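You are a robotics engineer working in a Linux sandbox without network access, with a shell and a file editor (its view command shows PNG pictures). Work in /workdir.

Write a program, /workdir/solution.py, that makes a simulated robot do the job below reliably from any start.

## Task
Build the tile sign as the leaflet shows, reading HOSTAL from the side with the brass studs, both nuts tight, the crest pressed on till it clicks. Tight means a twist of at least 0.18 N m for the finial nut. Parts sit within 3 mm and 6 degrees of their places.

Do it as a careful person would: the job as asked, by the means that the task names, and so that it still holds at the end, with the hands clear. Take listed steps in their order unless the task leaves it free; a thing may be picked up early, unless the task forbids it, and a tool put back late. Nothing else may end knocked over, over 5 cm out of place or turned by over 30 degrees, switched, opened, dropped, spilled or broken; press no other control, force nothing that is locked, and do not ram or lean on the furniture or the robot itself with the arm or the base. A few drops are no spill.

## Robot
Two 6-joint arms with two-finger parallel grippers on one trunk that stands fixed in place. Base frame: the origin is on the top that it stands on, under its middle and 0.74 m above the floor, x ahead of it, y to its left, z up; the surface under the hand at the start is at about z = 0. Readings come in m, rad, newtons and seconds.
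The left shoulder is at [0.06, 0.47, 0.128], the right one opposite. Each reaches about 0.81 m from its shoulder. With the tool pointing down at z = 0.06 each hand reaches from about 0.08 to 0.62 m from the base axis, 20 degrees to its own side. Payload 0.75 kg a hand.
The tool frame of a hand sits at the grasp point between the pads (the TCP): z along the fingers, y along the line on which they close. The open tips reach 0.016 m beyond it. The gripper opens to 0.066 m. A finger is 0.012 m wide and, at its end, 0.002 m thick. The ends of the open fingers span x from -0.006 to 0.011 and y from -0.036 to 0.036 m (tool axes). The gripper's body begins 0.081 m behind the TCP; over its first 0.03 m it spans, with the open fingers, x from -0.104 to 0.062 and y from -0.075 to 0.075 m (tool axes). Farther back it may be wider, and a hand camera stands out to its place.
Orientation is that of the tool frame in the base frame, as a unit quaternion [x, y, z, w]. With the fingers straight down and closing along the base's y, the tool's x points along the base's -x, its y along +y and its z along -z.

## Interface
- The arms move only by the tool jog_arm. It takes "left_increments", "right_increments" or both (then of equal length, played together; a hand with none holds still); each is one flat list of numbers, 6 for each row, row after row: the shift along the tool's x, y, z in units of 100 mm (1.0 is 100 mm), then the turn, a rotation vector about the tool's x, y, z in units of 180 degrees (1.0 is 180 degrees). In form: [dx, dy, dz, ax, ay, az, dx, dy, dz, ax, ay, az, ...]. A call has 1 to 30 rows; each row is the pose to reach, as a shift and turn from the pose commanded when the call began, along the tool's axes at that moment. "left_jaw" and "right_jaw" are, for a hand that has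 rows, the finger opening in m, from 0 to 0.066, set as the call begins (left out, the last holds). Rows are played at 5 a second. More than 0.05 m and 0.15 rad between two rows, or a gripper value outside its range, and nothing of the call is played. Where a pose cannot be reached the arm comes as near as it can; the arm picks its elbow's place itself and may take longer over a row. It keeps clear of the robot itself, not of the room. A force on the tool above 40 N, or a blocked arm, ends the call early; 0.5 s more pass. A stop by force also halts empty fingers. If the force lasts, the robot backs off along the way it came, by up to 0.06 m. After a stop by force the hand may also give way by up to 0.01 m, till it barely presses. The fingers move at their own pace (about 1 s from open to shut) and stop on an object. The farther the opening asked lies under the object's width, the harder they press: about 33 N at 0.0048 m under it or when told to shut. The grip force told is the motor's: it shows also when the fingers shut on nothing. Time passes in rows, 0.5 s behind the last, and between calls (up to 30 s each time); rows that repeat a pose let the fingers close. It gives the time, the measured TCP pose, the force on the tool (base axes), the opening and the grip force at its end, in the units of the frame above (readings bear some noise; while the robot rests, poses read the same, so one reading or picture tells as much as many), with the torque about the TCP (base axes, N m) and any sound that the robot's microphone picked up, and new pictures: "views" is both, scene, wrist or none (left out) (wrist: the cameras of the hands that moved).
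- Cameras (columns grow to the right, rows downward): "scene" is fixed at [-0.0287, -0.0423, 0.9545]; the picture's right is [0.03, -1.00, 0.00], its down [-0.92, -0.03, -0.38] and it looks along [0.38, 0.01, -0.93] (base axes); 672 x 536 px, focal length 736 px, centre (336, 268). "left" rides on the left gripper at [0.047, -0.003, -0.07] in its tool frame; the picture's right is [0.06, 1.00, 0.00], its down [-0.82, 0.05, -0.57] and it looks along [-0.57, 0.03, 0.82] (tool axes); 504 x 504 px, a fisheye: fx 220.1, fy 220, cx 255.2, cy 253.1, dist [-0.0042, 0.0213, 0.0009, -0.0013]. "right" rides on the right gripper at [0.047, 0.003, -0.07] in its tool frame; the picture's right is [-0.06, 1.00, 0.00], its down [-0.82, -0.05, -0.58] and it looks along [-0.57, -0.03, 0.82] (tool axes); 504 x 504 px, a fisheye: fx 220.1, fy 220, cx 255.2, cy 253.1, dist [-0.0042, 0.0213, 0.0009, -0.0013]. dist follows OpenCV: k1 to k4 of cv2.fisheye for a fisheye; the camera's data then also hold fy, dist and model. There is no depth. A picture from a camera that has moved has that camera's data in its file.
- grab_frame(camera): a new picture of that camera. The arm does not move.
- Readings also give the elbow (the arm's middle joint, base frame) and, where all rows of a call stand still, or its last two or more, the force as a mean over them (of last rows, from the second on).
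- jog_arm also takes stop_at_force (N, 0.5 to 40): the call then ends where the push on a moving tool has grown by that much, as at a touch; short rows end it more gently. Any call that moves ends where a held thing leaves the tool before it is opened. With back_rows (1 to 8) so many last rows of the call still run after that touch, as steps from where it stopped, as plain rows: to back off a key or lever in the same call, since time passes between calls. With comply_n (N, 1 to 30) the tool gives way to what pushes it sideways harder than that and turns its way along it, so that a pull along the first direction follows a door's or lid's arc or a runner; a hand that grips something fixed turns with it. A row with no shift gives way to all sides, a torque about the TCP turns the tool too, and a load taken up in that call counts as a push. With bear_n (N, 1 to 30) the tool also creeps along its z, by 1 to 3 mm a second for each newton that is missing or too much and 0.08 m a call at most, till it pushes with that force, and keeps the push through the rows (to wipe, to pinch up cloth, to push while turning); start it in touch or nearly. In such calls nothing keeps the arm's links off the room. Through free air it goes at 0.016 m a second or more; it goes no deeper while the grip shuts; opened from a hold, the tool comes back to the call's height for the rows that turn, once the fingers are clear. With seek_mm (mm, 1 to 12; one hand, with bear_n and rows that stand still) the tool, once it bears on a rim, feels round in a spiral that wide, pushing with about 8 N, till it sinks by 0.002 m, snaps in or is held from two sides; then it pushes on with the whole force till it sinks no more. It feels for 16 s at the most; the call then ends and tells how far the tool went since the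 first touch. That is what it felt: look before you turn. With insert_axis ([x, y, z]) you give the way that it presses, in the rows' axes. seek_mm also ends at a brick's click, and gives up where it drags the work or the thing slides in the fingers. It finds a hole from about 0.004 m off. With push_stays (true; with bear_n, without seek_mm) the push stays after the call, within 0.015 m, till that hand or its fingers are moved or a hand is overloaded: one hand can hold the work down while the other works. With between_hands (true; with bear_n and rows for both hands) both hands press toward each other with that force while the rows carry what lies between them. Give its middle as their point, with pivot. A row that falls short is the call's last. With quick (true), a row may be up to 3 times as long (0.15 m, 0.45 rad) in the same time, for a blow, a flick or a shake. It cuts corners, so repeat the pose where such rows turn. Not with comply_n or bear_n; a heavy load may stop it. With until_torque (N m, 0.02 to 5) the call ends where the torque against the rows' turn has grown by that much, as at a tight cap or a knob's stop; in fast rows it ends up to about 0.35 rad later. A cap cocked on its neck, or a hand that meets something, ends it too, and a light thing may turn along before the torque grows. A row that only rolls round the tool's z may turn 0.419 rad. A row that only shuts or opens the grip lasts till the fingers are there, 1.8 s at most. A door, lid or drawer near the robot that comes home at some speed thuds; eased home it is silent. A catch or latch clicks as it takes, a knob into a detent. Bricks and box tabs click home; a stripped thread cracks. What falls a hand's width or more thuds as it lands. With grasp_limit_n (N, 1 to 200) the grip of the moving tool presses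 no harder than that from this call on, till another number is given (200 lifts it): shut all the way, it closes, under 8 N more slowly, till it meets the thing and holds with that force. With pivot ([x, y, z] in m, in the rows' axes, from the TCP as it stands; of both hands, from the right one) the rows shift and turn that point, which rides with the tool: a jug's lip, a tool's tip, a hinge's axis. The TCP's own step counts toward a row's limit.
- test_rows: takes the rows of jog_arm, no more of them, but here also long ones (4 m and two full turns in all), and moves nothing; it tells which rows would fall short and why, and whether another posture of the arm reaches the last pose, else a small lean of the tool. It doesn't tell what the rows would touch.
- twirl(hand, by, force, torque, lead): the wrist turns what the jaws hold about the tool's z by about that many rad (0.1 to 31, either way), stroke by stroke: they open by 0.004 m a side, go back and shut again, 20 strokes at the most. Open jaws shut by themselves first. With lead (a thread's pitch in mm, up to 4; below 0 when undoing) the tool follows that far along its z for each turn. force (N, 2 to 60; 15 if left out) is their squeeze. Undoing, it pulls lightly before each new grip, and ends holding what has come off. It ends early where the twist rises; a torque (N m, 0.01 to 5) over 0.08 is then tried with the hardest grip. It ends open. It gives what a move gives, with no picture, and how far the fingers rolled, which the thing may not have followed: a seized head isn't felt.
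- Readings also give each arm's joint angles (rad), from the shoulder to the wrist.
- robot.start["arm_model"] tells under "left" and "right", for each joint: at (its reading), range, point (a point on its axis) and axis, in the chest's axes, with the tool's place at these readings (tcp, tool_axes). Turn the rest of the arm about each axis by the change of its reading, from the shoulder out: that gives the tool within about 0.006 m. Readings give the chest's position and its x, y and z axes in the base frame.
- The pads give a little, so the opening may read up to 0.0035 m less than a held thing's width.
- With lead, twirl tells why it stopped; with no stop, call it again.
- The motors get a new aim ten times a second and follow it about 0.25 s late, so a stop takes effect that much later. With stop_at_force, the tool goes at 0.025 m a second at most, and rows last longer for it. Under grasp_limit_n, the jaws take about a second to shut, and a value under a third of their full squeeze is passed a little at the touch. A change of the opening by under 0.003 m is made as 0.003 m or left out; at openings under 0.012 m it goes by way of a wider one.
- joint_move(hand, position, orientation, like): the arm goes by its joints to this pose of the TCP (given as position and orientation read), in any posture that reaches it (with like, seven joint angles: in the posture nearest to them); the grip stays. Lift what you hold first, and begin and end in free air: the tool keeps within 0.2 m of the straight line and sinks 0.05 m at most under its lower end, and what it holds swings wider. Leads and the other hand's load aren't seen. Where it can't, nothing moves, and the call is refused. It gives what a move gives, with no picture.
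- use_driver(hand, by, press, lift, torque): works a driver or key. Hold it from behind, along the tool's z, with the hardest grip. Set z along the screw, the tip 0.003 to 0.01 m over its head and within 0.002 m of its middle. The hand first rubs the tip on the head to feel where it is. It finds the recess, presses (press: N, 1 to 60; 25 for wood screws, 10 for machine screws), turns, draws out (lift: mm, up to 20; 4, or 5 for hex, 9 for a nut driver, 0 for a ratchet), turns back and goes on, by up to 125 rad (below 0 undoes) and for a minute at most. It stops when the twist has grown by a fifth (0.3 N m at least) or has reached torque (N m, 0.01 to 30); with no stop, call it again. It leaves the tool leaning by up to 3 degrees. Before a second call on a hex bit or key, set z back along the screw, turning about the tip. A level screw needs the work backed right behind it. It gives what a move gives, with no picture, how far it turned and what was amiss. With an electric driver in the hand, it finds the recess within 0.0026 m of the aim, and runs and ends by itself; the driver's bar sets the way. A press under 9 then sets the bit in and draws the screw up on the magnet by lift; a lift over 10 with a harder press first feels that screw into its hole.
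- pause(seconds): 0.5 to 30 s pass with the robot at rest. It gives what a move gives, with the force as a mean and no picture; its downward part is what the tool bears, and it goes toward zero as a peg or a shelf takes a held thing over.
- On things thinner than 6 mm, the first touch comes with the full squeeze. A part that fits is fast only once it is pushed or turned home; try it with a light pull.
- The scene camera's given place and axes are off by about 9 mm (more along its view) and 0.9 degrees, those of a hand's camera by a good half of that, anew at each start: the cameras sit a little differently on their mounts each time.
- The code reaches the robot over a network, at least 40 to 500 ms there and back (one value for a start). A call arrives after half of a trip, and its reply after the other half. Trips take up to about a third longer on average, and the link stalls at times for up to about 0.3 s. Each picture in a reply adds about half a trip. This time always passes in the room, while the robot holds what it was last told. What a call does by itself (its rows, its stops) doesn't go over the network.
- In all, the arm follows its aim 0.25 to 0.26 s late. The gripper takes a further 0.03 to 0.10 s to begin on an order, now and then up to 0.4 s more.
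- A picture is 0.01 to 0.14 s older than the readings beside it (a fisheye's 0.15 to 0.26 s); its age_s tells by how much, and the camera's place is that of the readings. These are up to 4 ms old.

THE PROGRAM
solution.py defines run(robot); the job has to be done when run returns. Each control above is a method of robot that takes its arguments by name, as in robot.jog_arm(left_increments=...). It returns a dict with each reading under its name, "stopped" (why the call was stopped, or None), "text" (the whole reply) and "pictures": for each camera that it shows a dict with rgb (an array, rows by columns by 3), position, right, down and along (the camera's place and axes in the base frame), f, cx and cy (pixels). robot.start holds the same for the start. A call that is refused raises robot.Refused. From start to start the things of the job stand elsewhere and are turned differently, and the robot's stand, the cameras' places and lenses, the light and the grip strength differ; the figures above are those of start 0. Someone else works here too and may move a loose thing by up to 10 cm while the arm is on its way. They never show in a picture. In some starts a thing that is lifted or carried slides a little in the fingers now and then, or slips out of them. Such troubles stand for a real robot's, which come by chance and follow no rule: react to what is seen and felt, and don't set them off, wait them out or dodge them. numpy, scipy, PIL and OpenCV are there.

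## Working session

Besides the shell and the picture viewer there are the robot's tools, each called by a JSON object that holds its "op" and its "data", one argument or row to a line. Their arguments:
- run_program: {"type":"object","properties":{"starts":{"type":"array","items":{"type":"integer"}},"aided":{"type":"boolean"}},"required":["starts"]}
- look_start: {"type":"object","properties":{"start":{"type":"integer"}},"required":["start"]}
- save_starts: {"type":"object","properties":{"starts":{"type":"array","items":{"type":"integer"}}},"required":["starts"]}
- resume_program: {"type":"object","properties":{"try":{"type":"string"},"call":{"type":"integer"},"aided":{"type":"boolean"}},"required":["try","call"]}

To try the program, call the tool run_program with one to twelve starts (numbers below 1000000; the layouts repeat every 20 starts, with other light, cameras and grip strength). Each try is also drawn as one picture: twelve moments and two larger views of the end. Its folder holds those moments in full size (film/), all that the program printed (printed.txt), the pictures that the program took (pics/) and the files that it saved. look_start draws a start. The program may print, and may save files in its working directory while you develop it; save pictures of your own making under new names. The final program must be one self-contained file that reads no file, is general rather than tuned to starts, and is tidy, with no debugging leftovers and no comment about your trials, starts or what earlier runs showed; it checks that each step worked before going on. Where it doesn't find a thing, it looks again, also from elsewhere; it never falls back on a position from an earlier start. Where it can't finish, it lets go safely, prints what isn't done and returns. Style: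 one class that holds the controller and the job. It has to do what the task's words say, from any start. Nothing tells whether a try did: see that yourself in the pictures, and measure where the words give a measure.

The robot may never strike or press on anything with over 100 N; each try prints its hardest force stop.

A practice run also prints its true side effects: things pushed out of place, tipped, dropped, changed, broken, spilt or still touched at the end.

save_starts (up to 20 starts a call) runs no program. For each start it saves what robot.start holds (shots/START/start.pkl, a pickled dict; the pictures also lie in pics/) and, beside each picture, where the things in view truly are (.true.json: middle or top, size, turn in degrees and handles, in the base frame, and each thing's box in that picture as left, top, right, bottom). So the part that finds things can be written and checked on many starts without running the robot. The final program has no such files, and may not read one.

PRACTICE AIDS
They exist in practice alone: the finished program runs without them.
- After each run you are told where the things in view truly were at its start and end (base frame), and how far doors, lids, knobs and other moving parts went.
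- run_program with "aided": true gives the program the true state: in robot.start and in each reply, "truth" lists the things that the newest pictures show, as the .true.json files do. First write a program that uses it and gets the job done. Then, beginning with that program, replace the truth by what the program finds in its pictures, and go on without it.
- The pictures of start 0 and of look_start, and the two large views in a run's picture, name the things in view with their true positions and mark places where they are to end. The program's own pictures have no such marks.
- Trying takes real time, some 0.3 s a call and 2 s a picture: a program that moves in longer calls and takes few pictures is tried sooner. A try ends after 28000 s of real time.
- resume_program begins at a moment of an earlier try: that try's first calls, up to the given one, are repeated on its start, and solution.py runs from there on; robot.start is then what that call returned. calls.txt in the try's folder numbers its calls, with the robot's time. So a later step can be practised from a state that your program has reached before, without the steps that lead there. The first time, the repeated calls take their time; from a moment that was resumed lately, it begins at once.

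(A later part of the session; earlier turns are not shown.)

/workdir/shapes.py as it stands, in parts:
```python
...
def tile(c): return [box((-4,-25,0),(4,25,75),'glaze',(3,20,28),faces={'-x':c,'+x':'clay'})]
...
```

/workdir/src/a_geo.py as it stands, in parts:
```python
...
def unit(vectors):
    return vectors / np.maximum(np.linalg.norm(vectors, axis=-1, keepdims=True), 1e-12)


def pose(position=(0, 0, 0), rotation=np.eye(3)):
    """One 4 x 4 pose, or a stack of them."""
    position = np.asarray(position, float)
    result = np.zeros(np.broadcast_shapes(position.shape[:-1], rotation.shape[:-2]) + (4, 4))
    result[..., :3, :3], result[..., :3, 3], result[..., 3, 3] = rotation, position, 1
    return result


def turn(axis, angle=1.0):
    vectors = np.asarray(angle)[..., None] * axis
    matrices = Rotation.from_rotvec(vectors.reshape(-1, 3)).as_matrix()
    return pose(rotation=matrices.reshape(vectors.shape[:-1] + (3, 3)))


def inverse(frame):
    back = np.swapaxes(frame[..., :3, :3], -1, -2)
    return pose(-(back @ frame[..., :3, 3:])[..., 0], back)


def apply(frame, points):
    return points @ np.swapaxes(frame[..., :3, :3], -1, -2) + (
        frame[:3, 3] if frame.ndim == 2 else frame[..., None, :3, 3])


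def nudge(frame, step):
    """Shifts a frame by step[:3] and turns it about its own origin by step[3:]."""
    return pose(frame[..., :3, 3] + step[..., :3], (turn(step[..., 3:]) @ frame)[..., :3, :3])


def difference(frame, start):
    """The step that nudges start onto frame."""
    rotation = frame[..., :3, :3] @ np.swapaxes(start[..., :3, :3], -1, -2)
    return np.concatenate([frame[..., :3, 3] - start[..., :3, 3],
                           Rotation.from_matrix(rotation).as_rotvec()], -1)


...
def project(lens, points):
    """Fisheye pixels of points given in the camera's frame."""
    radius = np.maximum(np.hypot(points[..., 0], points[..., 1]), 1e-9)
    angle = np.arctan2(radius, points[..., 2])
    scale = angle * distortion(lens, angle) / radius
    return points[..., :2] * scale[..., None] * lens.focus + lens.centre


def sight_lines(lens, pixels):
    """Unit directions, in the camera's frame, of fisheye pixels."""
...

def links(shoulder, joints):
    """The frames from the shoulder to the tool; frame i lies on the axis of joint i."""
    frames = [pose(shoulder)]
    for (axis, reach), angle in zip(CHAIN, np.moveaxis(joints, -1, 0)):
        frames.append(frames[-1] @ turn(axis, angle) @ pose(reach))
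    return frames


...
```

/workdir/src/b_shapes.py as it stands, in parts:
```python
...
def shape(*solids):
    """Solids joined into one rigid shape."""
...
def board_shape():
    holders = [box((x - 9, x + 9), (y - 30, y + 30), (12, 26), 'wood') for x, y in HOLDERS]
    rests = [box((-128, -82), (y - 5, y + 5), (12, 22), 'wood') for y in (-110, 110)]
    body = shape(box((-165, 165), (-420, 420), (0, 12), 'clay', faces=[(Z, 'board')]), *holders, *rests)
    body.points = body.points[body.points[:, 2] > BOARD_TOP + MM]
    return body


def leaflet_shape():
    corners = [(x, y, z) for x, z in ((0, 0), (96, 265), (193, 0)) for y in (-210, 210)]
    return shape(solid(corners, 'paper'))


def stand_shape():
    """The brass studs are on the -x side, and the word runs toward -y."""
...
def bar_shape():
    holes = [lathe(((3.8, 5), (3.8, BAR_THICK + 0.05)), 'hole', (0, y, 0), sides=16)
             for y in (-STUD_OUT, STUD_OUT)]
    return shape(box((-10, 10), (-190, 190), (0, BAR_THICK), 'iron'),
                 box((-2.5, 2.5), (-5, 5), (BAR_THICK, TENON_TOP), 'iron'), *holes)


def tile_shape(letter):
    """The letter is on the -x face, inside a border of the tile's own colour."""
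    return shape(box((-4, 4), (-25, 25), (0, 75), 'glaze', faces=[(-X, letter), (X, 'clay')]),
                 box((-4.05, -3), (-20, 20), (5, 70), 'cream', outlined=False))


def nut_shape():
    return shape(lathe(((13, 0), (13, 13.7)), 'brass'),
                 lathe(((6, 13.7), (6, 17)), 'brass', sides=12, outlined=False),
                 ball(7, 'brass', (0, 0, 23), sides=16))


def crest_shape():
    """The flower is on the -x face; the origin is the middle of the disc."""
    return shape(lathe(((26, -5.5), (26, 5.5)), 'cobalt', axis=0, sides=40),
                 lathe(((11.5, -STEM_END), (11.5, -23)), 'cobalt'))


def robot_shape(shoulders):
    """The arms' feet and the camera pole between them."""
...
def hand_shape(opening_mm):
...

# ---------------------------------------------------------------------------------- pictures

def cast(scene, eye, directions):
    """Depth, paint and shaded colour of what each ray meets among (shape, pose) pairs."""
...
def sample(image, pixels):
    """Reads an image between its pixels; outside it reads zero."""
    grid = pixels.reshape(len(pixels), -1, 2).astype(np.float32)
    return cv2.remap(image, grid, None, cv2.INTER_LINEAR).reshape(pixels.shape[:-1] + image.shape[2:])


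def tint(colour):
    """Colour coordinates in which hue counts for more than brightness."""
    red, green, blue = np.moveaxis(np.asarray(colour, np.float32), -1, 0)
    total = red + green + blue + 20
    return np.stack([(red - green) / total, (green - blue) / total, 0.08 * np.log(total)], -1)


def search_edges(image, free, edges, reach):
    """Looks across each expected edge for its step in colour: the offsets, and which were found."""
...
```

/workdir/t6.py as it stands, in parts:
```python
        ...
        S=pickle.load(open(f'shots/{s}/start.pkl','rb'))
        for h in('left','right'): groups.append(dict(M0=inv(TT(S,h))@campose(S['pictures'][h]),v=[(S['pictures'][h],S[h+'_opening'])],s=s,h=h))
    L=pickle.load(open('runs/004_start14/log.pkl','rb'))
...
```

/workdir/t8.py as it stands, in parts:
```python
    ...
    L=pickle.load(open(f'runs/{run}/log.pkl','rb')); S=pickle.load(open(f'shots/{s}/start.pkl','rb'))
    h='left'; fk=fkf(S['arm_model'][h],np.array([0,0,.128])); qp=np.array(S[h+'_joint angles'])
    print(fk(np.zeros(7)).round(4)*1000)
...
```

```bash
cd /workdir/src && cat > d_see.py <<'EOF'
class SignBuilder:
    """The controller and the job.

    A step that goes wrong raises RuntimeError; the part is then looked for and tried anew.
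    """

    def __init__(self, robot):
        self.robot = robot
        self.random = np.random.default_rng(0)
        self.doubt = np.zeros((0, 0))   # covariance of all that the filter estimates
        self.arms = [self.new_arm(name) for name in ('left', 'right')]
        self.robot_body = robot_shape([arm.shoulder for arm in self.arms])
        self.views = []
        self.things = []
        upright, on_end = [pose()], [turn(X, k * 90 * DEG) for k in range(4)]
        self.board = self.new_thing('board', board_shape(), 'board', upright)
        self.stand = self.new_thing('stand', stand_shape(), 'iron', upright)
        self.bar = self.new_thing('bar', bar_shape(), 'iron', upright)
        self.leaflet = self.new_thing('leaflet', leaflet_shape(), 'paper', upright)
        self.tiles = [self.new_thing(letter, tile_shape(letter), letter,
                                     [turn(Y, 90 * DEG), turn(Y, -90 * DEG)] + on_end) for letter in WORD]
        self.crest = self.new_thing('crest', crest_shape(), 'cobalt', [turn(Y, 97 * DEG), turn(Y, -97 * DEG)])
        self.nuts = [self.new_thing(name, nut_shape(), 'brass', [pose(), turn(Y, 116 * DEG)])
                     for name in ('first nut', 'second nut')]
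        self.take_readings(robot.start)

    # ------------------------------------------------------------------------ what is believed

    def new_slots(self, spread):
        """Makes room in the filter for quantities with this uncertainty."""
        known = len(self.doubt)
        self.doubt = np.pad(self.doubt, (0, len(spread)))
        self.doubt[known:, known:] = np.diag(np.square(spread))
        return np.arange(known, len(self.doubt))

    def new_arm(self, name):
        start = self.robot.start
        model, picture = start['arm_model'][name], start['pictures'][name]
        mirror = model['axis'][0][2]
        arm = Record(name=name, parent=None, side=-mirror, signs=np.array([mirror, 1, 1, mirror, 1, mirror]),
                     shoulder=np.add(start['chest position'], model['point'][1]),
                     slots=self.new_slots([0.03] * 6), offset=np.zeros(6), joints=None, opening=0,
                     aim=None, droop=np.zeros(6), heading=np.zeros(6), synced=False, holding=None)
        tool = links(arm.shoulder, arm.signs * np.delete(start[name + '_joint angles'], 2))[-1]
        axes = Rotation.from_matrix(np.column_stack([picture[key] for key in ('right', 'down', 'along')]))
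        lens = Record(focus=np.array([picture['f'], picture['fy']]), terms=picture['dist'],
                      centre=np.array([picture['cx'], picture['cy']]) - 0.5)
        arm.camera = Record(parent=arm, pose=inverse(tool) @ pose(picture['position'], axes.as_matrix()),
                            slots=self.new_slots([4 * MM] * 3 + [0.5 * DEG] * 3), lens=lens, gain=np.ones(3),
                            bloom=0.3, bloom_slot=self.new_slots([0.3])[0])
        return arm

    def new_thing(self, name, body, paint, rests):
        thing = Record(name=name, shape=body, paint=paint, rests=np.array(rests), parent=None, pose=None,
                       slots=self.new_slots([0] * 6), samples=0, support=0.0)
        self.things.append(thing)
        return thing

    def known(self):
        return [thing for thing in self.things if thing.pose is not None]

    def frame(self, item):
        """The believed pose, in the base frame, of a tool, a camera or a thing."""
        if item is None:
            return pose()
        if hasattr(item, 'shoulder'):
            return links(item.shoulder, item.joints + item.offset)[-1]
        return self.frame(item.parent) @ item.pose

    def sensitivity(self, item):
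        """The twist, about the base's origin, that each filter slot gives an item."""
        if item is None:
            return np.zeros((6, len(self.doubt)))
        twists = self.sensitivity(item.parent)
        if hasattr(item, 'shoulder'):
            for slot, (axis, _), frame in zip(item.slots, CHAIN, links(item.shoulder, item.joints + item.offset)):
                spin = frame[:3, :3] @ axis
                twists[:, slot] = np.r_[np.cross(frame[:3, 3], spin), spin]
        else:
            axes = self.frame(item.parent)[:3, :3]
            twists[:3, item.slots] = np.hstack([axes, np.cross(self.frame(item)[:3, 3], axes.T).T])
            twists[3:, item.slots[3:]] = axes
        return twists

    def put(self, thing, parent, frame, shift_mm, turn_deg):
        """Believes from now on that the thing rides on the parent, at about this base-frame pose."""
        thing.parent, thing.pose = parent, inverse(self.frame(parent)) @ frame
        self.doubt[thing.slots] = self.doubt[:, thing.slots] = 0
        self.unsettle(thing, shift_mm, turn_deg)

    def unsettle(self, thing, shift_mm, turn_deg):
        """Allows for a small move of the thing, along and about its parent's axes."""
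        spread = np.r_[np.ones(3) * shift_mm * MM, np.ones(3) * turn_deg * DEG]
        self.doubt[thing.slots, thing.slots] += spread ** 2

    def take_readings(self, reply):
        for arm in self.arms:
            joints = arm.signs * np.delete(reply[arm.name + '_joint angles'], 2)
            if arm.joints is not None:
                travel = np.abs(joints - arm.joints).sum()
                self.doubt[arm.slots, arm.slots] += 0.003 ** 2 * travel + min(travel, 0.0007) ** 2
            arm.joints, arm.opening = joints, reply[arm.name + '_opening']
        return reply

    def other(self, arm):
        return self.arms[arm is self.arms[0]]

    def floor(self, points):
        """The height of the board or the table under points."""
        if self.board.pose is None:
            return np.zeros(points.shape[:-1])
        local = apply(inverse(self.board.pose), points)
        return BOARD_TOP * (np.abs(local[..., :2]) < self.board.shape.corners[:, :2].max(0)).all(-1)

    def arm_parts(self, arm):
        """The hand, forearm and upper arm as (shape, pose) pairs."""
        frames = links(arm.shoulder, arm.joints + arm.offset)
        return [(hand_shape(round(arm.opening / MM)), frames[-1]), (LIMB, frames[3]), (LIMB, frames[2])]

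    def scene(self, arm):
        return ([(thing.shape, self.frame(thing)) for thing in self.known()] + [(self.robot_body, pose())]
                + self.arm_parts(arm)[:1] + self.arm_parts(self.other(arm)))

    # --------------------------------------------------------------------------------- seeing

    def look(self, arm):
        """Takes a picture with a hand's camera and corrects all beliefs by it."""
        picture = self.robot.grab_frame(camera=arm.name)['pictures'][arm.name]
        view = Record(arm=arm, image=picture['rgb'].astype(np.float32), misfit=None,
                      robot=[(self.robot_body, pose())] + self.arm_parts(arm)[:1] + self.arm_parts(self.other(arm)))
        if arm.holding is None and arm.opening > 0.05:
            view.free = np.ones(view.image.shape[:2], np.float32)
            self.refine(view, self.finger_edges)
        view.camera = self.frame(arm.camera)
        _, paint, colour = self.render(view, self.known())
        view.free = self.open_area(view, paint)
        board = (paint == PAINT['board']) & (view.free[1::3, 1::3] > 0)
        if board.sum() > 300:
            arm.camera.gain = np.median(colour[board] / (view.image[1::3, 1::3][board] + 1), axis=0)
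        view.image *= arm.camera.gain.astype(np.float32)
        if self.known():
            for thing in self.known():
                self.unsettle(thing, 0.05, 0.02)
            self.judge(self.refine(view, self.thing_edges))
            view.camera = self.frame(arm.camera)
        view.board = self.board.pose
        self.views = self.views[-11:] + [view]
        return view

    def render(self, view, things):
        """What every third pixel should show: depth, paint and colour."""
        rows, columns = np.indices(view.image.shape[:2])[:, 1::3, 1::3]
        lines = sight_lines(view.arm.camera.lens, np.column_stack([columns.ravel(), rows.ravel()]))
        scene = [(thing.shape, self.frame(thing)) for thing in things] + view.robot
        layers = cast(scene, view.camera[:3, 3], lines @ view.camera[:3, :3].T)
        return [layer.reshape(rows.shape + layer.shape[1:]) for layer in layers]

    @staticmethod
    def open_area(view, paint):
        """The pixels within the lens's circle that do not show the robot."""
        height, width = view.image.shape[:2]
        free = cv2.erode((paint != PAINT['unknown']).astype(np.float32), np.ones((3, 3)))
        rows, columns = np.indices((height, width))
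        return cv2.resize(free, (width, height), interpolation=cv2.INTER_NEAREST) * (
            np.hypot(rows - height / 2, columns - width / 2) < 0.484 * width)

    def in_picture(self, arm, points, tangents):
        """Pixels of edge points, and the edges' normals there."""
        to_camera, lens = inverse(self.frame(arm.camera)), arm.camera.lens
        pixels = project(lens, apply(to_camera, points))
        along = unit(project(lens, apply(to_camera, points + 1e-4 * tangents)) - pixels)
        return pixels, along[:, ::-1] * (-1, 1)

    def finger_edges(self, view):
        """The open fingers' outline, which tells how the camera sits on the hand."""
        points, tangents = [], []
        for side, (start, end, shares) in itertools.product((-1, 1), FINGER_OUTLINE):
            start, end = (np.array([start, end]) * MM + Y * view.arm.opening / 2) * (1, side, 1)
            points.append(start + shares[:, None] * (end - start))
            tangents.append(np.tile(side * unit(end - start), (len(shares), 1)))
        tool = self.frame(view.arm)
        points = apply(tool, np.vstack(points))
        pixels, normals = self.in_picture(view.arm, points, np.vstack(tangents) @ tool[:3, :3].T)
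        return Record(owners=[view.arm], owner=np.zeros(len(points), int), points=points, pixels=pixels,
                      normals=normals, steps=np.tile((70.0, 60, 50), (len(points), 1)), glow=np.zeros(len(points)))

    def thing_edges(self, view):
        """Samples of the things' edges that should show, each with its expected step in colour."""
        arm, things = view.arm, self.known()
        camera = self.frame(arm.camera)
        eye, scene = camera[:3, 3], [(thing.shape, self.frame(thing)) for thing in things] + view.robot
        edges = np.vstack([body.edges @ frame[:3, :3].T + np.outer((1, 0, 0, 0), frame[:3, 3])
                           for body, frame in scene[:len(things)]])
        owner = np.repeat(np.arange(len(things)), [len(thing.shape.edges) for thing in things])
        facing = np.einsum('nkc,nc->nk', edges[:, 2:], eye - edges[:, 0]) > 0
        sharp = (edges[:, 2] * edges[:, 3]).sum(1) < 0.6
        kept = np.flatnonzero((facing[:, 0] != facing[:, 1]) | (facing[:, 0] & sharp))
        pixels, normals = self.in_picture(arm, edges[kept, 0], edges[kept, 1])
        shown = sample(view.free, pixels) > 0.99
        lines = edges[kept[shown], 0] - eye
        shown[shown] = cast(scene, eye, unit(lines))[0] > np.linalg.norm(lines, axis=1) - 0.4 * MM
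        kept, pixels, normals = kept[shown], pixels[shown], normals[shown]
        cells = np.column_stack([pixels // 2.5, np.arctan2(*normals.T) % np.pi // 0.8, owner[kept]])
        apart = np.unique(cells, axis=0, return_index=True)[1]
        kept, pixels, normals = kept[apart], pixels[apart], normals[apart]
        beside = pixels + np.array([-1.6, -0.35, 0.35, 1.6])[:, None, None] * normals
        _, paint, colour = cast(scene, eye, sight_lines(arm.camera.lens, beside.reshape(-1, 2)) @ camera[:3, :3].T)
        colour = colour.reshape(4, -1, 3)
        outer, step, other = np.linalg.norm(np.diff(colour, axis=0), axis=2)
        clean = (step > 22) & (outer + other < 0.5 * step) & (paint.reshape(4, -1) != PAINT['unknown']).all(0)
        behind, ahead = colour[1:3, clean]
        return Record(owners=things, owner=owner[kept[clean]], points=edges[kept[clean], 0], pixels=pixels[clean],
                      normals=normals[clean], steps=ahead - behind,
                      glow=(behind - ahead).sum(1) / (behind + ahead).sum(1))

    def edge_slopes(self, camera, edges):
        """How each filter slot moves each edge sample along its normal, in pixels."""
        frame = self.frame(camera)
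        local = apply(inverse(frame), edges.points)
        moved = project(camera.lens, local + 1e-6 * frame[:3, None, :3])
        pull = ((moved - edges.pixels) * edges.normals).sum(-1).T / 1e-6
        wrench = np.hstack([pull, np.cross(edges.points, pull)])
        slopes = -wrench @ self.sensitivity(camera)
        for index, owner in enumerate(edges.owners):
            slopes[edges.owner == index] += wrench[edges.owner == index] @ self.sensitivity(owner)
        slopes[:, camera.bloom_slot] = edges.glow
        return slopes

    def refine(self, view, expected_edges):
        """An iterated, robust Kalman update by the edges of one picture, searched ever more narrowly."""
        camera, total = view.arm.camera, np.zeros(len(self.doubt))
        posterior = self.doubt
        for narrowing in (1, 0.6, 0.35, 0.2, 0.1):
            edges = expected_edges(view)
            edges.fitting = np.zeros(len(edges.owner), bool)
            if len(edges.owner) < 8:
                break
            slopes = self.edge_slopes(camera, edges)
            spread = np.sqrt(np.maximum(((slopes @ self.doubt) * slopes).sum(1), 0))
            reach = np.maximum(np.minimum(3 * spread, 26) * narrowing, 2.5)
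            offsets, found = search_edges(view.image, view.free, edges, reach)
            offsets = offsets - camera.bloom * edges.glow + slopes @ total
            trust = found * np.minimum(1, 50 / np.bincount(edges.owner)[edges.owner]) / (0.16 * reach) ** 2
            estimate = total
            for width in (0.7, 0.5, 0.35, 0.25, 0.25):
                weights = trust / (1 + ((offsets - slopes @ estimate) / (width * reach)) ** 2) ** 2
                weighted = slopes.T * weights
                posterior = np.linalg.solve(np.eye(len(total)) + self.doubt @ weighted @ slopes, self.doubt)
                estimate = posterior @ weighted @ offsets
            edges.fitting = found & (np.abs(offsets - slopes @ estimate) < 0.9)
            step, total = estimate - total, estimate
            self.correct(step)
            view.robot[1] = self.arm_parts(view.arm)[0]
            if reach.max() < 4 and np.abs(slopes @ step).max() < 0.7:
                break
        self.doubt = (posterior + posterior.T) / 2
        return edges

    def correct(self, step):
        for arm in self.arms:
            arm.offset = arm.offset + step[arm.slots]
            arm.camera.bloom += step[arm.camera.bloom_slot]
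        for item in self.known() + [arm.camera for arm in self.arms]:
            item.pose = nudge(item.pose, step[item.slots])

    @staticmethod
    def judge(edges):
        """Notes for each thing how many edge samples should show, and what share of them does."""
        for index, thing in enumerate(edges.owners):
            fitting = edges.fitting[edges.owner == index]
            thing.samples, thing.support = len(fitting), fitting.sum() / max(len(fitting), 1)

    # -------------------------------------------------------------------------------- finding

    def evidence(self, view, thing):
        """Per paint and pixel: how much better that paint explains it than the other things do."""
        if view.board is not None:
            view.camera, view.board = self.board.pose @ inverse(view.board) @ view.camera, self.board.pose
        if view.misfit is None:
            tints = tint(view.image)
            view.misfit = np.array([np.sqrt(cv2.transform((tints - tint(0.9 * colour)) ** 2, np.ones((1, 3))))
                                    for colour in COLOURS], np.float16)
        depth, paint, _ = self.render(view, [each for each in self.known() if each is not thing])
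        enlarge = functools.partial(cv2.resize, dsize=view.free.shape[::-1], interpolation=cv2.INTER_NEAREST)
        explained = np.ones(view.free.shape, np.float32)
        for index in np.unique(paint):
            around = enlarge(cv2.dilate((paint == index).astype(np.uint8), np.ones((3, 3)))) > 0
            explained[around] = np.minimum(explained[around], view.misfit[index][around])
        usable = view.free * enlarge((paint != PAINT['room']).astype(np.uint8))
        gains = np.zeros(view.misfit.shape, np.float32)
        for index in np.unique(thing.shape.skin[:, 7]).astype(int):
            misfit = view.misfit[index].astype(np.float32)
            gains[index] = usable * (explained - misfit) / (explained + misfit + 0.03)
        return Record(gains=gains, usable=usable, depth=enlarge(depth), camera=view.camera, lens=view.arm.camera.lens)

    @staticmethod
    def merit(skin, frames, clues):
        """For each pose: the evidence summed over the skin in view, and the amount of that skin."""
        points, paints = apply(frames, skin[:, :3]), skin[:, 7].astype(int)
        normals = skin[:, 3:6] @ np.swapaxes(frames[:, :3, :3], 1, 2)
        total = seen = 0
        for clue in clues:
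            lines = points - clue.camera[:3, 3]
            depth = np.sqrt(np.einsum('nkc,nkc->nk', lines, lines))
            pixels = project(clue.lens, lines @ clue.camera[:3, :3]).round().astype(int)
            column, row = np.moveaxis(pixels.clip(0, len(clue.usable) - 1), -1, 0)
            weight = np.maximum(-np.einsum('nkc,nkc->nk', lines, normals) / depth, 0) / np.maximum(depth, 0.15)
            weight *= clue.usable[row, column] * (clue.depth[row, column] > depth - 0.01)
            total, seen = total + (weight * clue.gains[paints, row, column]).sum(1), seen + weight.sum(1)
        return total, seen

    def resting(self, thing, frames):
        """The poses lowered or raised onto the board or the table."""
        frames = frames.copy()
        ground = 0 if thing is self.board else self.floor(frames[:, :3, 3])
        frames[:, 2, 3] = ground - (frames[:, 2, :3] @ thing.shape.corners.T).min(1)
        return frames

    def guesses(self, thing, skin, clues, count):
        """Resting poses that put some of the thing's own paint on pixels that speak for it."""
        sightings = []
        for clue in clues:
            rows, columns = np.nonzero(cv2.blur(clue.gains[PAINT[thing.paint]], (3, 3)) > 0.2)
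            lines = sight_lines(clue.lens, np.column_stack([columns, rows])) @ clue.camera[:3, :3].T
            sightings += [np.column_stack([lines, np.tile(clue.camera[:3, 3], (len(lines), 1)),
                                           clue.gains[PAINT[thing.paint], rows, columns] ** 2])[lines[:, 2] < -0.2]]
        sightings = np.vstack(sightings + [np.r_[-Z, 0.3 * X + Z, 1e-6]])
        sightings = self.random.choice(sightings, count, p=sightings[:, 6] / sightings[:, 6].sum())
        frames = turn(Z, self.random.uniform(-np.pi, np.pi, count)) @ self.random.choice(thing.rests, count)
        frames[:, :2, 3] = 0.3, 0
        frames = self.resting(thing, frames)
        spots = apply(frames, self.random.choice(skin[skin[:, 7] == PAINT[thing.paint], None, :3], count))[:, 0]
        lines, eyes = sightings[:, :3], sightings[:, 3:6]
        frames[:, :3, 3] += eyes + lines * (spots[:, 2:] - eyes[:, 2:]) / lines[:, 2:] - spots
        return self.resting(thing, frames)

    def find(self, thing, views):
        """Searches pictures for a thing that stands or lies somewhere; tells whether it was found."""
        clues = [self.evidence(view, thing) for view in views]
        skin = thing.shape.skin[thing.shape.skin[:, 7] != PAINT['cream']]
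        skin = self.random.choice(skin, 200, p=skin[:, 6] / skin[:, 6].sum())
        size = np.linalg.norm(np.ptp(thing.shape.corners, axis=0)[:2]) / 3
        frames = self.guesses(thing, skin, clues, 1500)
        if thing.name in WORD:
            frames = np.vstack([frames, [self.board.pose @ pose((x * MM, y * MM, BOARD_TOP)) @ turn(Z, yaw)
                                         for x, y in HOLDERS for yaw in (0, np.pi)]])
        for spread in np.array([16, 10, 6, 4, 2.5, 1.5, 1]) * MM:
            best = frames[np.argsort(-self.merit(skin, frames, clues)[0])[:24]]
            steps = self.random.normal(size=(240, 6)) * spread * (1, 1, 0, 0, 0, 1 / size)
            frames = np.vstack([best, self.resting(thing, nudge(np.tile(best, (10, 1, 1)), steps))])
        total, seen = self.merit(skin, frames, clues)
        best = np.argmax(total)
        thing.merit = total[best] / (seen[best] + 30)
        if thing.merit < 0.12:
            return False
        self.put(thing, None, frames[best], (4, 4, 1), (0.5, 0.5, 4 * MM / size / DEG))
        return True

EOF
cd .. && cat > t10.py <<'EOF'
import pickle,sys,time,json,glob
exec(''.join(open(f'src/{f}.py').read() for f in('a_geo','b_shapes','d_see')))
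np.set_printoptions(suppress=True,precision=3,linewidth=170)
class Fake:
    def grab_frame(self,camera): return self.r
def draw(view,E,s=2):
    im=cv2.resize(view.image[:,:,::-1].clip(0,255).astype(np.uint8),None,fx=s,fy=s,interpolation=cv2.INTER_CUBIC)
    for u,f in zip(E.pixels,E.fitting): cv2.circle(im,tuple(((u+.5)*s*16-8).astype(int)),14,(0,255,0) if f else (0,0,255),-1,cv2.LINE_AA,4)
    return im
class Dev(SignBuilder):
    def judge(self,E): self.E=E; SignBuilder.judge(E)
for s in map(int,sys.argv[1:]):
    L=pickle.load(open(f'runs/009_start{s}/log.pkl','rb')); rb=Fake(); rb.start=L[0][2]
    t=time.time(); b=Dev(rb); print('init',time.time()-t)
    def see(i):
        k,h,r=L[i]; rb.r=r; b.take_readings(r); return b.look(b.arms[h=='right'])
    see(1);see(2); t=time.time(); print(b.find(b.board,b.views),b.board.merit,b.board.pose[:3,3],time.time()-t)
    if b.board.pose[0,0]<0: b.board.pose=b.board.pose@turn(Z,np.pi)
    b.put(b.board,None,b.board.pose,(20,20,.3),(.1,.1,4)); b.views=[]
    for i in range(1,11):
        t=time.time(); v=see(i); print(i,b.board.samples,round(b.board.support,2),b.board.pose[:3,3],v.arm.offset,round(v.arm.camera.bloom,2),round(time.time()-t,2))
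    for th in b.things[1:]:
        t=time.time(); ok=b.find(th,b.views); F=th.pose
        print(th.name,ok,round(th.merit,2),*((F[:3,3],F[:3,0],F[:3,2]) if ok else ()),round(time.time()-t,1))
    ims=[]
    for i in range(1,11):
        t=time.time(); v=see(i); print(i,[(th.name[:3],th.samples,int(th.support*100)) for th in b.known() if th.samples],round(time.time()-t,2)); ims.append(draw(v,b.E)[:600])
    cv2.imwrite('v/a.jpg',np.vstack([np.hstack([ims[0],ims[3]]),np.hstack([ims[4],ims[9]])]))
    for th in b.known(): print(th.name,th.pose[:3,3],round(np.arctan2(th.pose[1,0],th.pose[0,0])/DEG,1),end='; ')
EOF
python t10.py 6
```

```text
init 0.22743964195251465
True 0.5316581455601878 [0.35  0.008 0.   ] 0.3257567882537842
1 444 0.23 [0.356 0.001 0.   ] [-0.007 -0.002  0.006  0.016  0.001  0.007] 0.28 0.09
2 325 0.69 [0.342 0.017 0.   ] [-0.048 -0.061  0.025  0.032  0.013 -0.032] 0.41 0.08
3 417 0.37 [0.34  0.009 0.   ] [-0.02  -0.033  0.026  0.009  0.031  0.004] 0.24 0.08
4 441 0.11 [ 0.34   0.008 -0.   ] [-0.02  -0.035  0.038  0.004  0.024  0.01 ] 0.23 0.08
5 331 0.02 [ 0.34   0.008 -0.   ] [-0.02  -0.036  0.037  0.003  0.024  0.01 ] 0.23 0.08
6 422 0.24 [ 0.341  0.008 -0.   ] [-0.013 -0.041  0.041 -0.004  0.022  0.004] 0.16 0.08
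7 520 0.09 [0.342 0.01  0.   ] [-0.072 -0.067  0.023  0.03   0.019 -0.058] 0.41 0.08
8 381 0.08 [ 0.343  0.01  -0.   ] [-0.073 -0.065  0.026  0.033  0.02  -0.064] 0.41 0.08
9 360 0.45 [ 0.343  0.01  -0.   ] [-0.076 -0.055  0.03   0.039  0.018 -0.054] 0.35 0.06
10 403 0.17 [ 0.343  0.01  -0.   ] [-0.077 -0.057  0.031  0.043  0.015 -0.054] 0.37 0.07
stand True 0.21 [0.606 0.048 0.   ] [-0.996  0.084  0.   ] [0. 0. 1.] 1.4
bar True 0.2 [0.335 0.087 0.012] [-0.974 -0.226  0.   ] [0. 0. 1.] 0.9
leaflet True 0.38 [ 0.736 -0.035  0.   ] [-0.998  0.07   0.   ] [0. 0. 1.] 0.9
H False 0.1 0.8
O False 0.09 0.9
S False -0.38 0.9
T True 0.2 [0.391 0.514 0.004] [ 0. -0. -1.] [ 0.83  -0.558  0.   ] 0.9
A False -0.08 0.9
L True 0.2 [0.278 0.437 0.025] [0.029 1.    0.   ] [ 1.    -0.029  0.   ] 1.0
crest False -0.42 0.9
first nut True 0.16 [0.078 0.359 0.018] [-0.161 -0.408 -0.899] [ 0.329  0.836 -0.438] 0.9
second nut True 0.17 [0.117 0.389 0.018] [ 0.277  0.34  -0.899] [-0.568 -0.697 -0.438] 0.9
1 [('boa', 409, 23), ('sta', 88, 32), ('bar', 37, 29), ('lea', 82, 23), ('T', 26, 19), ('L', 67, 23), ('sec', 3, 0)] 0.16
2 [('boa', 330, 61), ('bar', 80, 25), ('lea', 121, 66)] 0.13
3 [('boa', 410, 31), ('sta', 58, 12), ('bar', 160, 12), ('lea', 108, 32), ('L', 33, 3)] 0.14
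4 [('boa', 428, 7), ('sta', 58, 6), ('bar', 316, 5), ('lea', 173, 19), ('T', 41, 12), ('L', 18, 50)] 0.13
5 [('boa', 354, 7), ('sta', 116, 20), ('bar', 206, 8), ('lea', 157, 24), ('T', 71, 25), ('L', 42, 19)] 0.17
6 [('boa', 429, 3), ('sta', 86, 3), ('bar', 254, 16), ('lea', 130, 12), ('T', 71, 0), ('L', 69, 13)] 0.18
7 [('boa', 464, 6), ('sta', 33, 18), ('bar', 152, 9), ('lea', 144, 17), ('T', 9, 0)] 0.13
8 [('boa', 386, 4), ('sta', 43, 30), ('bar', 129, 44), ('lea', 183, 14)] 0.11
9 [('boa', 359, 10), ('sta', 21, 9), ('bar', 60, 10), ('lea', 231, 34)] 0.1
10 [('boa', 398, 5), ('sta', 15, 0), ('bar', 64, 40), ('lea', 164, 14)] 0.13
board [ 0.338  0.008 -0.   ] 2.4; stand [0.614 0.037 0.002] 166.2; bar [0.336 0.085 0.011] -176.1; leaflet [ 0.738 -0.032 -0.001] 178.4; T [0.393 0.515 0.004] -61.2; L [0.278 0.441 0.026] 57.5; first nut [0.078 0.359 0.018] -111.5; second nut [0.117 0.389 0.018] 50.8; 
```

```bash
cd /workdir && python - <<'EOF'
import re
s=open('src/d_see.py').read()
s=s.replace("for narrowing in (1, 0.6, 0.35, 0.2, 0.1):","for narrowing in 0.6 ** np.arange(9):")
s=s.replace("np.minimum(3 * spread, 26)","np.minimum(3 * spread, 70)")
open('src/d_see.py','w').write(s)
EOF
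python t10.py 6 | cut -c1-200
```

```text
init 0.24635744094848633
True 0.535779973865055 [0.351 0.015 0.   ] 0.3376283645629883
1 486 0.78 [0.348 0.038 0.   ] [-0.017  0.005 -0.003 -0.012 -0.017  0.009] 0.43 0.14
2 359 0.8 [0.347 0.043 0.   ] [-0.013 -0.026  0.016  0.045 -0.039 -0.007] 0.52 0.12
3 378 0.84 [0.349 0.043 0.   ] [ 0.005 -0.001  0.001 -0.01  -0.015  0.033] 0.5 0.08
4 373 0.63 [0.349 0.043 0.   ] [ 0.004  0.004 -0.001 -0.008 -0.015  0.031] 0.54 0.07
5 297 0.71 [0.349 0.044 0.   ] [ 0.003 -0.009  0.001 -0.013 -0.01   0.032] 0.54 0.07
6 483 0.68 [0.348 0.045 0.   ] [ 0.005 -0.008  0.006 -0.01  -0.011  0.031] 0.63 0.09
7 358 0.71 [0.35  0.047 0.   ] [-0.007 -0.007  0.004  0.046 -0.047 -0.004] 0.6 0.07
8 440 0.69 [0.35  0.047 0.   ] [-0.006 -0.008  0.005  0.047 -0.048 -0.003] 0.67 0.08
9 376 0.71 [0.351 0.048 0.   ] [-0.009 -0.007  0.003  0.046 -0.048 -0.005] 0.65 0.06
10 460 0.75 [0.35  0.048 0.   ] [-0.008 -0.01   0.008  0.048 -0.049 -0.008] 0.69 0.08
stand True 0.27 [0.597 0.047 0.   ] [-1.     0.006  0.   ] [0. 0. 1.] 1.5
bar True 0.22 [0.339 0.06  0.012] [0.988 0.157 0.   ] [0. 0. 1.] 1.0
leaflet True 0.41 [0.742 0.021 0.   ] [-0.998  0.067  0.   ] [0. 0. 1.] 0.9
H False -0.01 0.9
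O False 0.0 0.9
S False 0.02 0.9
T False 0.0 0.8
A False -0.06 0.8
L False 0.03 0.8
crest False -0.14 0.8
first nut False 0.12 0.8
second nut True 0.16 [0.194 0.265 0.012] [-0.489  0.872  0.   ] [0. 0. 1.] 0.8
1 [('boa', 486, 79), ('sta', 66, 19), ('bar', 50, 48), ('lea', 108, 71), ('sec', 41, 51)] 0.19
2 [('boa', 361, 63), ('bar', 132, 53), ('lea', 117, 31)] 0.09
3 [('boa', 379, 83), ('sta', 103, 14), ('bar', 177, 0), ('lea', 121, 71), ('sec', 54, 87)] 0.11
4 [('boa', 367, 60), ('sta', 53, 28), ('bar', 364, 6), ('lea', 144, 63)] 0.1
5 [('boa', 276, 62), ('sta', 66, 16), ('bar', 158, 34), ('lea', 149, 55)] 0.09
6 [('boa', 482, 68), ('sta', 49, 34), ('bar', 278, 9), ('lea', 134, 56), ('sec', 10, 90)] 0.12
7 [('boa', 346, 69), ('sta', 30, 26), ('bar', 206, 10), ('lea', 116, 66), ('sec', 45, 86)] 0.09
8 [('boa', 440, 67), ('sta', 44, 20), ('bar', 293, 6), ('lea', 162, 77)] 0.1
9 [('boa', 337, 58), ('sta', 6, 0), ('bar', 112, 21), ('lea', 222, 44)] 0.08
10 [('boa', 443, 56), ('sta', 16, 18), ('bar', 177, 35), ('lea', 146, 33)] 0.11
board [ 0.35   0.047 -0.   ] 2.7; stand [ 0.597  0.051 -0.001] 178.8; bar [0.342 0.056 0.015] 9.0; leaflet [ 0.753  0.019 -0.001] -179.8; second nut [0.194 0.265 0.012] 107.9; 
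```

```bash
cd /workdir && python - <<'EOF'
s=open('src/d_see.py').read()
a="        self.leaflet = self.new_thing('leaflet', leaflet_shape(), 'paper', upright)\n"
s=s.replace(a,'').replace("        self.stand = self.new_thing(",a+"        self.stand = self.new_thing(")
open('src/d_see.py','w').write(s)
s=open('t10.py').read()
s=s.replace("    ims=[]\n","""    v=b.views[5]; G=[]
    for th in (b.stand,b.tiles[3],b.crest,b.nuts[0]):
        g=b.evidence(v,th).gains[PAINT[th.paint]]; G.append(np.dstack([(-g).clip(0,1),g.clip(0,1),g.clip(0,1)])*255)
    G+= [v.image[:,:,::-1],cv2.resize(b.render(v,b.known())[2][:,:,::-1].astype(np.float32),(504,504),interpolation=0)]
    cv2.imwrite('v/b.jpg',np.vstack([np.hstack([g[:300] for g in G[:3]]),np.hstack([g[:300] for g in G[3:]])]))
    ims=[]
""")
open('t10.py','w').write(s)
EOF
python t10.py 6 | cut -c1-200 | sed -n 13,24p
```

```text
leaflet True 0.5 [0.741 0.05  0.   ] [-0.993 -0.119  0.   ] [0. 0. 1.] 1.4
stand True 0.15 [0.339 0.056 0.012] [-0.987 -0.162  0.   ] [0. 0. 1.] 1.0
bar False 0.0 0.9
H False -0.0 0.9
O False 0.05 0.9
S False 0.01 0.9
T False 0.0 0.9
A False -0.06 0.9
L False 0.05 0.9
crest False -0.14 0.9
first nut True 0.13 [ 0.374 -0.174  0.03 ] [-0.348  0.267 -0.899] [ 0.713 -0.547 -0.438] 0.8
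second nut True 0.16 [0.194 0.265 0.012] [-0.483  0.876  0.   ] [0. 0. 1.] 0.8[ WARN:0@12.935] global loadsave.cpp:1063 imwrite_ Unsupported depth image for selected encoder is fallbacked to CV_8U.
```

View /workdir/v/b.jpg

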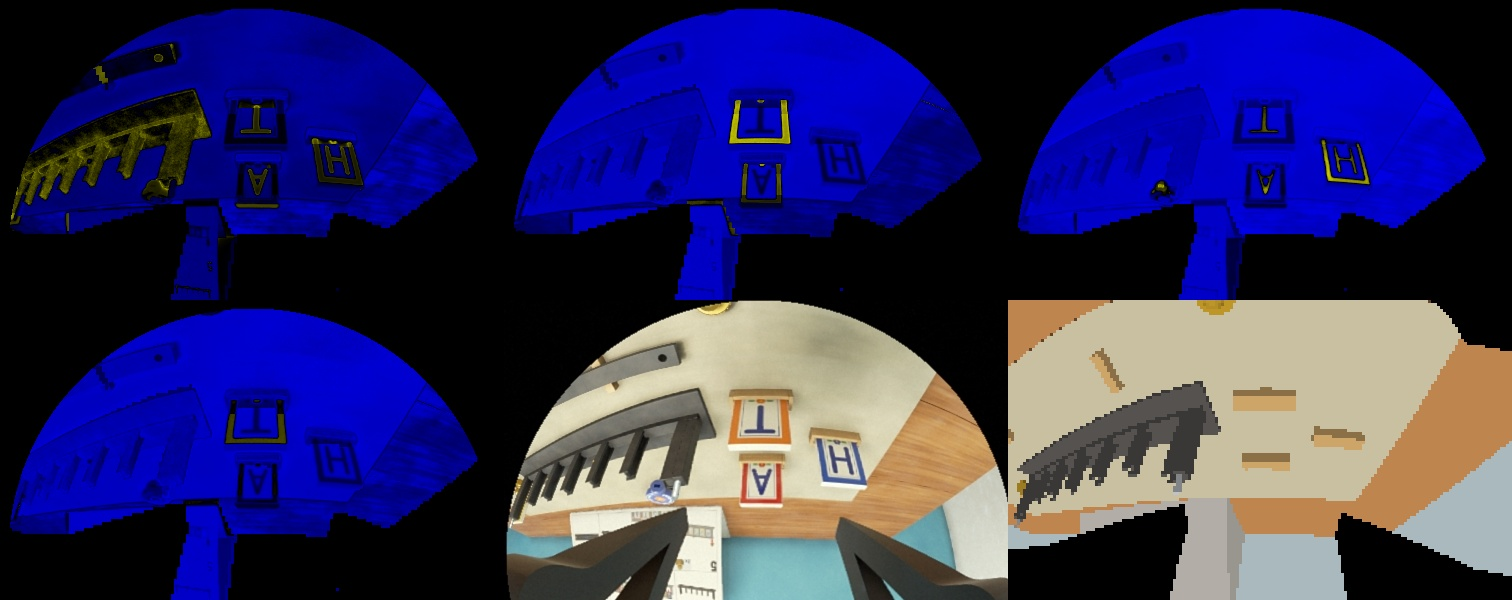

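```bash
cd /workdir && cat > devlib.py <<'EOF'
import pickle,sys,time,json,glob,os
def truth_poses(things):
    out={}; nuts=['first nut','second nut']
    col=dict(blue='H',yellow='O',green='S',orange='T',red='A',purple='L')
    for t in things:
        n=t['name']; c=np.array(t['centre']); R=turn(Z,(t['yaw']+90)*DEG); z0=t['foot_top_z'][0]
        if 'leaflet' in n: out['leaflet']=pose((c[0],c[1],0))@R@pose((-.0965,0,0))
        elif 'board' in n: out['board']=pose((c[0],c[1],0))@R
        elif 'stand' in n: out['stand']=pose((c[0],c[1],.012))@R
        elif 'bar' in n: out['bar']=pose((c[0],c[1],z0))@R
        elif 'tile' in n: out[col[n.split()[0]]]=pose((c[0],c[1],z0))@R
        elif 'nut' in n:
            k=nuts.pop(0)
            if t['tilt']<10: out[k]=pose((c[0],c[1],z0))
            else: out[k]=pose(c)@turn(Z,(t['yaw']-90)*DEG)@turn(Y,116*DEG)@pose((0,0,-.013))
        elif 'crest' in n: out['crest']=pose(c)@turn(Z,(t['yaw']-90)*DEG)@turn(Y,t['tilt']*DEG)@pose((0,0,.0075))
    return out
def truth_of(s): return truth_poses(json.load(open(glob.glob(f'/workdir/shots/{s%20}/pics/*scene*.true.json')[0]))['things'])
def draw(view,E,s=2):
    im=cv2.resize(view.image[:,:,::-1].clip(0,255).astype(np.uint8),None,fx=s,fy=s,interpolation=cv2.INTER_CUBIC)
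    for u,f in zip(E.pixels,E.fitting): cv2.circle(im,tuple(((u+.5)*s*16-8).astype(int)),14,(0,255,0) if f else (0,0,255),-1,cv2.LINE_AA,4)
    return im
np.set_printoptions(suppress=True,precision=3,linewidth=170)
EOF
cat > t11.py <<'EOF'
exec(''.join(open(f'src/{f}.py').read() for f in('a_geo','b_shapes','d_see'))+open('devlib.py').read())
class Fake:
    def grab_frame(self,camera): return self.r
class Dev(SignBuilder):
    def judge(self,E): self.E=E; SignBuilder.judge(E)
data={}
for s in (4,6,11,13,15,19):
    L=pickle.load(open(f'runs/009_start{s}/log.pkl','rb')); rb=Fake(); rb.start=L[0][2]
    b=Dev(rb); T=truth_of(s)
    def see(i):
        k,h,r=L[i]; rb.r=r; b.take_readings(r); return b.look(b.arms[h=='right'])
    b.put(b.board,None,T['board'],(1,1,.3),(.1,.1,.5)); see(1); see(2)
    for th in b.things[1:]:
        if th.name in T: b.put(th,None,T[th.name],(2,2,1),(.5,.5,1.5))
    ims=[]
    for i in list(range(1,11))*2: v=see(i); ims.append(draw(v,b.E)[:600])
    print(s,[(th.name[:3],(difference(th.pose,T[th.name])[:3]*1000).round(1).tolist()) for th in b.known()])
    for v in b.views[-10:]:
        d,p,c=b.render(v,b.known()); im=v.image[1::3,1::3]; fr=v.free[1::3,1::3]>0
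        for k in np.unique(p):
            m=(p==k)&fr
            if k in(2,3,5,6): m=cv2.erode(m.astype(np.uint8),np.ones((2,2)))>0
            up=c[m].sum(1)/max(COLOURS[k].sum(),1)>.9
            for u in(0,1): data.setdefault((k,u),[]).append(im[m][up==u])
    if s==13: cv2.imwrite('v/a.jpg',np.vstack([np.hstack([ims[12],ims[13]]),np.hstack([ims[14],ims[19]])]))
for (k,u),v in sorted(data.items()):
    v=np.vstack(v)
    if len(v)>20: t=tint(v); print(list(PAINTS)[k],u,len(v),np.median(v,0).round(),*[np.percentile(t[:,j],(10,50,90)).round(2) for j in range(2)],np.percentile(v.mean(1),(10,50,90)).round())
pickle.dump(data,open('paints.pkl','wb'))
EOF
python t11.py
```

```text
4 [('boa', [1.6, -0.3, -0.1]), ('lea', [4.0, -2.0, 2.2]), ('sta', [1.7, -0.6, 1.3]), ('bar', [1.6, 0.3, -0.0]), ('H', [1.2, -0.9, -0.2]), ('O', [0.9, 0.8, -0.5]), ('S', [1.9, -1.0, -0.6]), ('T', [1.5, 0.2, -0.2]), ('A', [1.5, 0.2, -0.6]), ('L', [2.1, -0.3, -0.8]), ('cre', [2.1, -0.3, -0.6]), ('fir', [7.1, -3.3, -1.8]), ('sec', [1.9, 0.3, 1.1])]
6 [('boa', [2.8, 0.6, -0.2]), ('lea', [5.9, 3.1, 1.5]), ('sta', [3.3, 1.3, 1.2]), ('bar', [2.6, -0.1, 0.2]), ('H', [1.4, 0.2, -0.1]), ('O', [4.9, 1.0, -1.0]), ('S', [5.2, 0.8, -0.9]), ('T', [1.2, 0.9, -0.1]), ('A', [1.4, 0.6, -0.7]), ('L', [-2.0, -1.1, 3.8]), ('cre', [1.5, 1.6, -0.6]), ('fir', [1.8, 2.3, -2.1]), ('sec', [4.1, 0.7, 0.1])]
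11 [('boa', [-0.0, 0.2, -0.0]), ('lea', [2.4, 1.7, 0.8]), ('sta', [-0.3, 0.6, 1.5]), ('bar', [-0.3, -0.4, 0.2]), ('H', [-3.8, 0.5, 0.2]), ('O', [2.2, -0.1, -0.8]), ('S', [2.9, 0.2, -0.6]), ('T', [-3.7, -0.6, 0.1]), ('A', [-2.9, 0.7, 0.1]), ('L', [2.0, -0.1, -0.5]), ('cre', [2.0, -0.4, -0.1]), ('fir', [-4.7, 0.5, -0.2]), ('sec', [0.8, -1.0, -0.5])]
13 [('boa', [1.7, 0.6, -0.2]), ('lea', [4.7, -0.4, 0.5]), ('sta', [1.6, 0.8, 1.4]), ('bar', [1.6, 0.2, 0.4]), ('H', [2.6, 0.5, 0.1]), ('O', [3.3, -0.5, -1.0]), ('S', [2.1, 0.1, -1.0]), ('T', [1.8, 0.7, 0.0]), ('A', [2.0, 0.1, -0.2]), ('L', [-3.7, -0.5, 3.4]), ('cre', [1.9, -0.5, -0.7]), ('fir', [1.8, -0.2, -0.8]), ('sec', [6.2, -1.3, -0.4])]
15 [('boa', [0.2, 0.5, 0.0]), ('lea', [2.7, -0.6, 0.4]), ('sta', [-0.1, 0.5, 1.7]), ('bar', [0.0, 0.6, 0.5]), ('H', [-0.3, 0.6, -0.6]), ('O', [0.9, -0.4, -0.1]), ('S', [0.2, 0.2, 0.3]), ('T', [0.1, 0.7, -0.3]), ('A', [0.3, 0.6, -0.8]), ('L', [0.7, 0.2, 0.2]), ('cre', [0.1, 1.2, -0.5]), ('fir', [0.0, 0.3, 0.7]), ('sec', [0.5, -0.0, -0.1])]
19 [('boa', [-0.3, -0.2, -0.3]), ('lea', [2.1, 0.8, 1.9]), ('sta', [-0.4, -0.4, 1.2]), ('bar', [-0.7, -0.9, 0.4]), ('H', [-2.2, 0.1, -0.4]), ('O', [1.4, 0.1, -0.5]), ('S', [3.1, -0.5, -0.4]), ('T', [-1.6, -0.7, -0.3]), ('A', [-1.1, 0.1, -0.5]), ('L', [1.5, -0.5, -0.2]), ('cre', [0.3, 0.3, -0.4]), ('fir', [-1.6, -0.3, 0.2]), ('sec', [-1.3, -0.0, 0.6])]
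room 1 185669 [125. 178. 178.] [-0.12 -0.11  0.  ] [-0.02 -0.    0.03] [126. 161. 185.]
table 1 179186 [182. 135.  86.] [0.07 0.11 0.13] [0.09 0.11 0.13] [112. 134. 160.]
board 1 223557 [199. 191. 159.] [0.01 0.01 0.02] [0.05 0.06 0.07] [158. 183. 198.]
wood 0 4271 [147. 117.  73.] [0.04 0.08 0.1 ] [0.09 0.12 0.14] [ 86. 113. 141.]
wood 1 4240 [186. 160. 113.] [0.03 0.05 0.08] [0.08 0.1  0.11] [ 90. 153. 178.]
paper 0 74875 [222. 220. 202.] [-0.    0.    0.01] [0.02 0.03 0.04] [150. 215. 228.]
iron 0 17259 [59. 55. 47.] [0.01 0.02 0.04] [0.03 0.04 0.06] [31. 54. 73.]
iron 1 41864 [105. 102.  93.] [0.   0.01 0.02] [0.02 0.03 0.04] [ 75. 100. 123.]
hole 1 170 [58. 55. 46.] [0.   0.02 0.03] [0.02 0.05 0.07] [20. 53. 90.]
steel 0 427 [168. 167. 153.] [-0.01 -0.    0.01] [0.01 0.02 0.04] [124. 163. 221.]
steel 1 84 [167. 158. 145.] [-0.02  0.    0.06] [0.01 0.03 0.08] [120. 153. 204.]
brass 0 1015 [148. 115.  45.] [0.05 0.09 0.14] [0.12 0.22 0.26] [ 80. 103. 141.]
brass 1 826 [165. 137.  61.] [0.03 0.07 0.11] [0.12 0.2  0.24] [ 88. 121. 185.]
cobalt 0 841 [ 92.  97. 122.] [-0.04 -0.02  0.02] [-0.14 -0.08  0.  ] [ 79. 103. 138.]
cobalt 1 2453 [154. 159. 184.] [-0.08 -0.02  0.06] [-0.16 -0.05  0.05] [119. 162. 215.]
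glaze 0 1828 [194. 183. 153.] [0.01 0.02 0.05] [0.03 0.05 0.08] [136. 177. 195.]
glaze 1 3969 [226. 222. 204.] [-0.    0.    0.02] [0.02 0.03 0.04] [197. 218. 237.]
clay 0 1684 [135. 104.  74.] [0.03 0.08 0.12] [0.06 0.09 0.11] [ 79. 104. 177.]
cream 0 11675 [188. 175. 149.] [0.   0.01 0.06] [-0.05  0.04  0.1 ] [ 97. 168. 196.]
H 0 694 [ 87.  93. 133.] [-0.06 -0.02  0.02] [-0.18 -0.09  0.  ] [ 86. 102. 158.]
O 0 810 [201. 177.  80.] [0.02 0.05 0.07] [0.11 0.2  0.28] [135. 151. 183.]
S 0 578 [ 98. 133.  77.] [-0.2  -0.1  -0.02] [0.08 0.17 0.22] [ 84. 101. 160.]
T 0 790 [190. 123.  63.] [0.07 0.17 0.22] [0.08 0.14 0.19] [108. 125. 159.]
A 0 799 [176.  97.  74.] [0.08 0.21 0.34] [0.04 0.06 0.08] [ 92. 114. 164.]
L 0 885 [130. 104. 124.] [0.02 0.07 0.11] [-0.14 -0.03  0.11] [100. 116. 173.]
```

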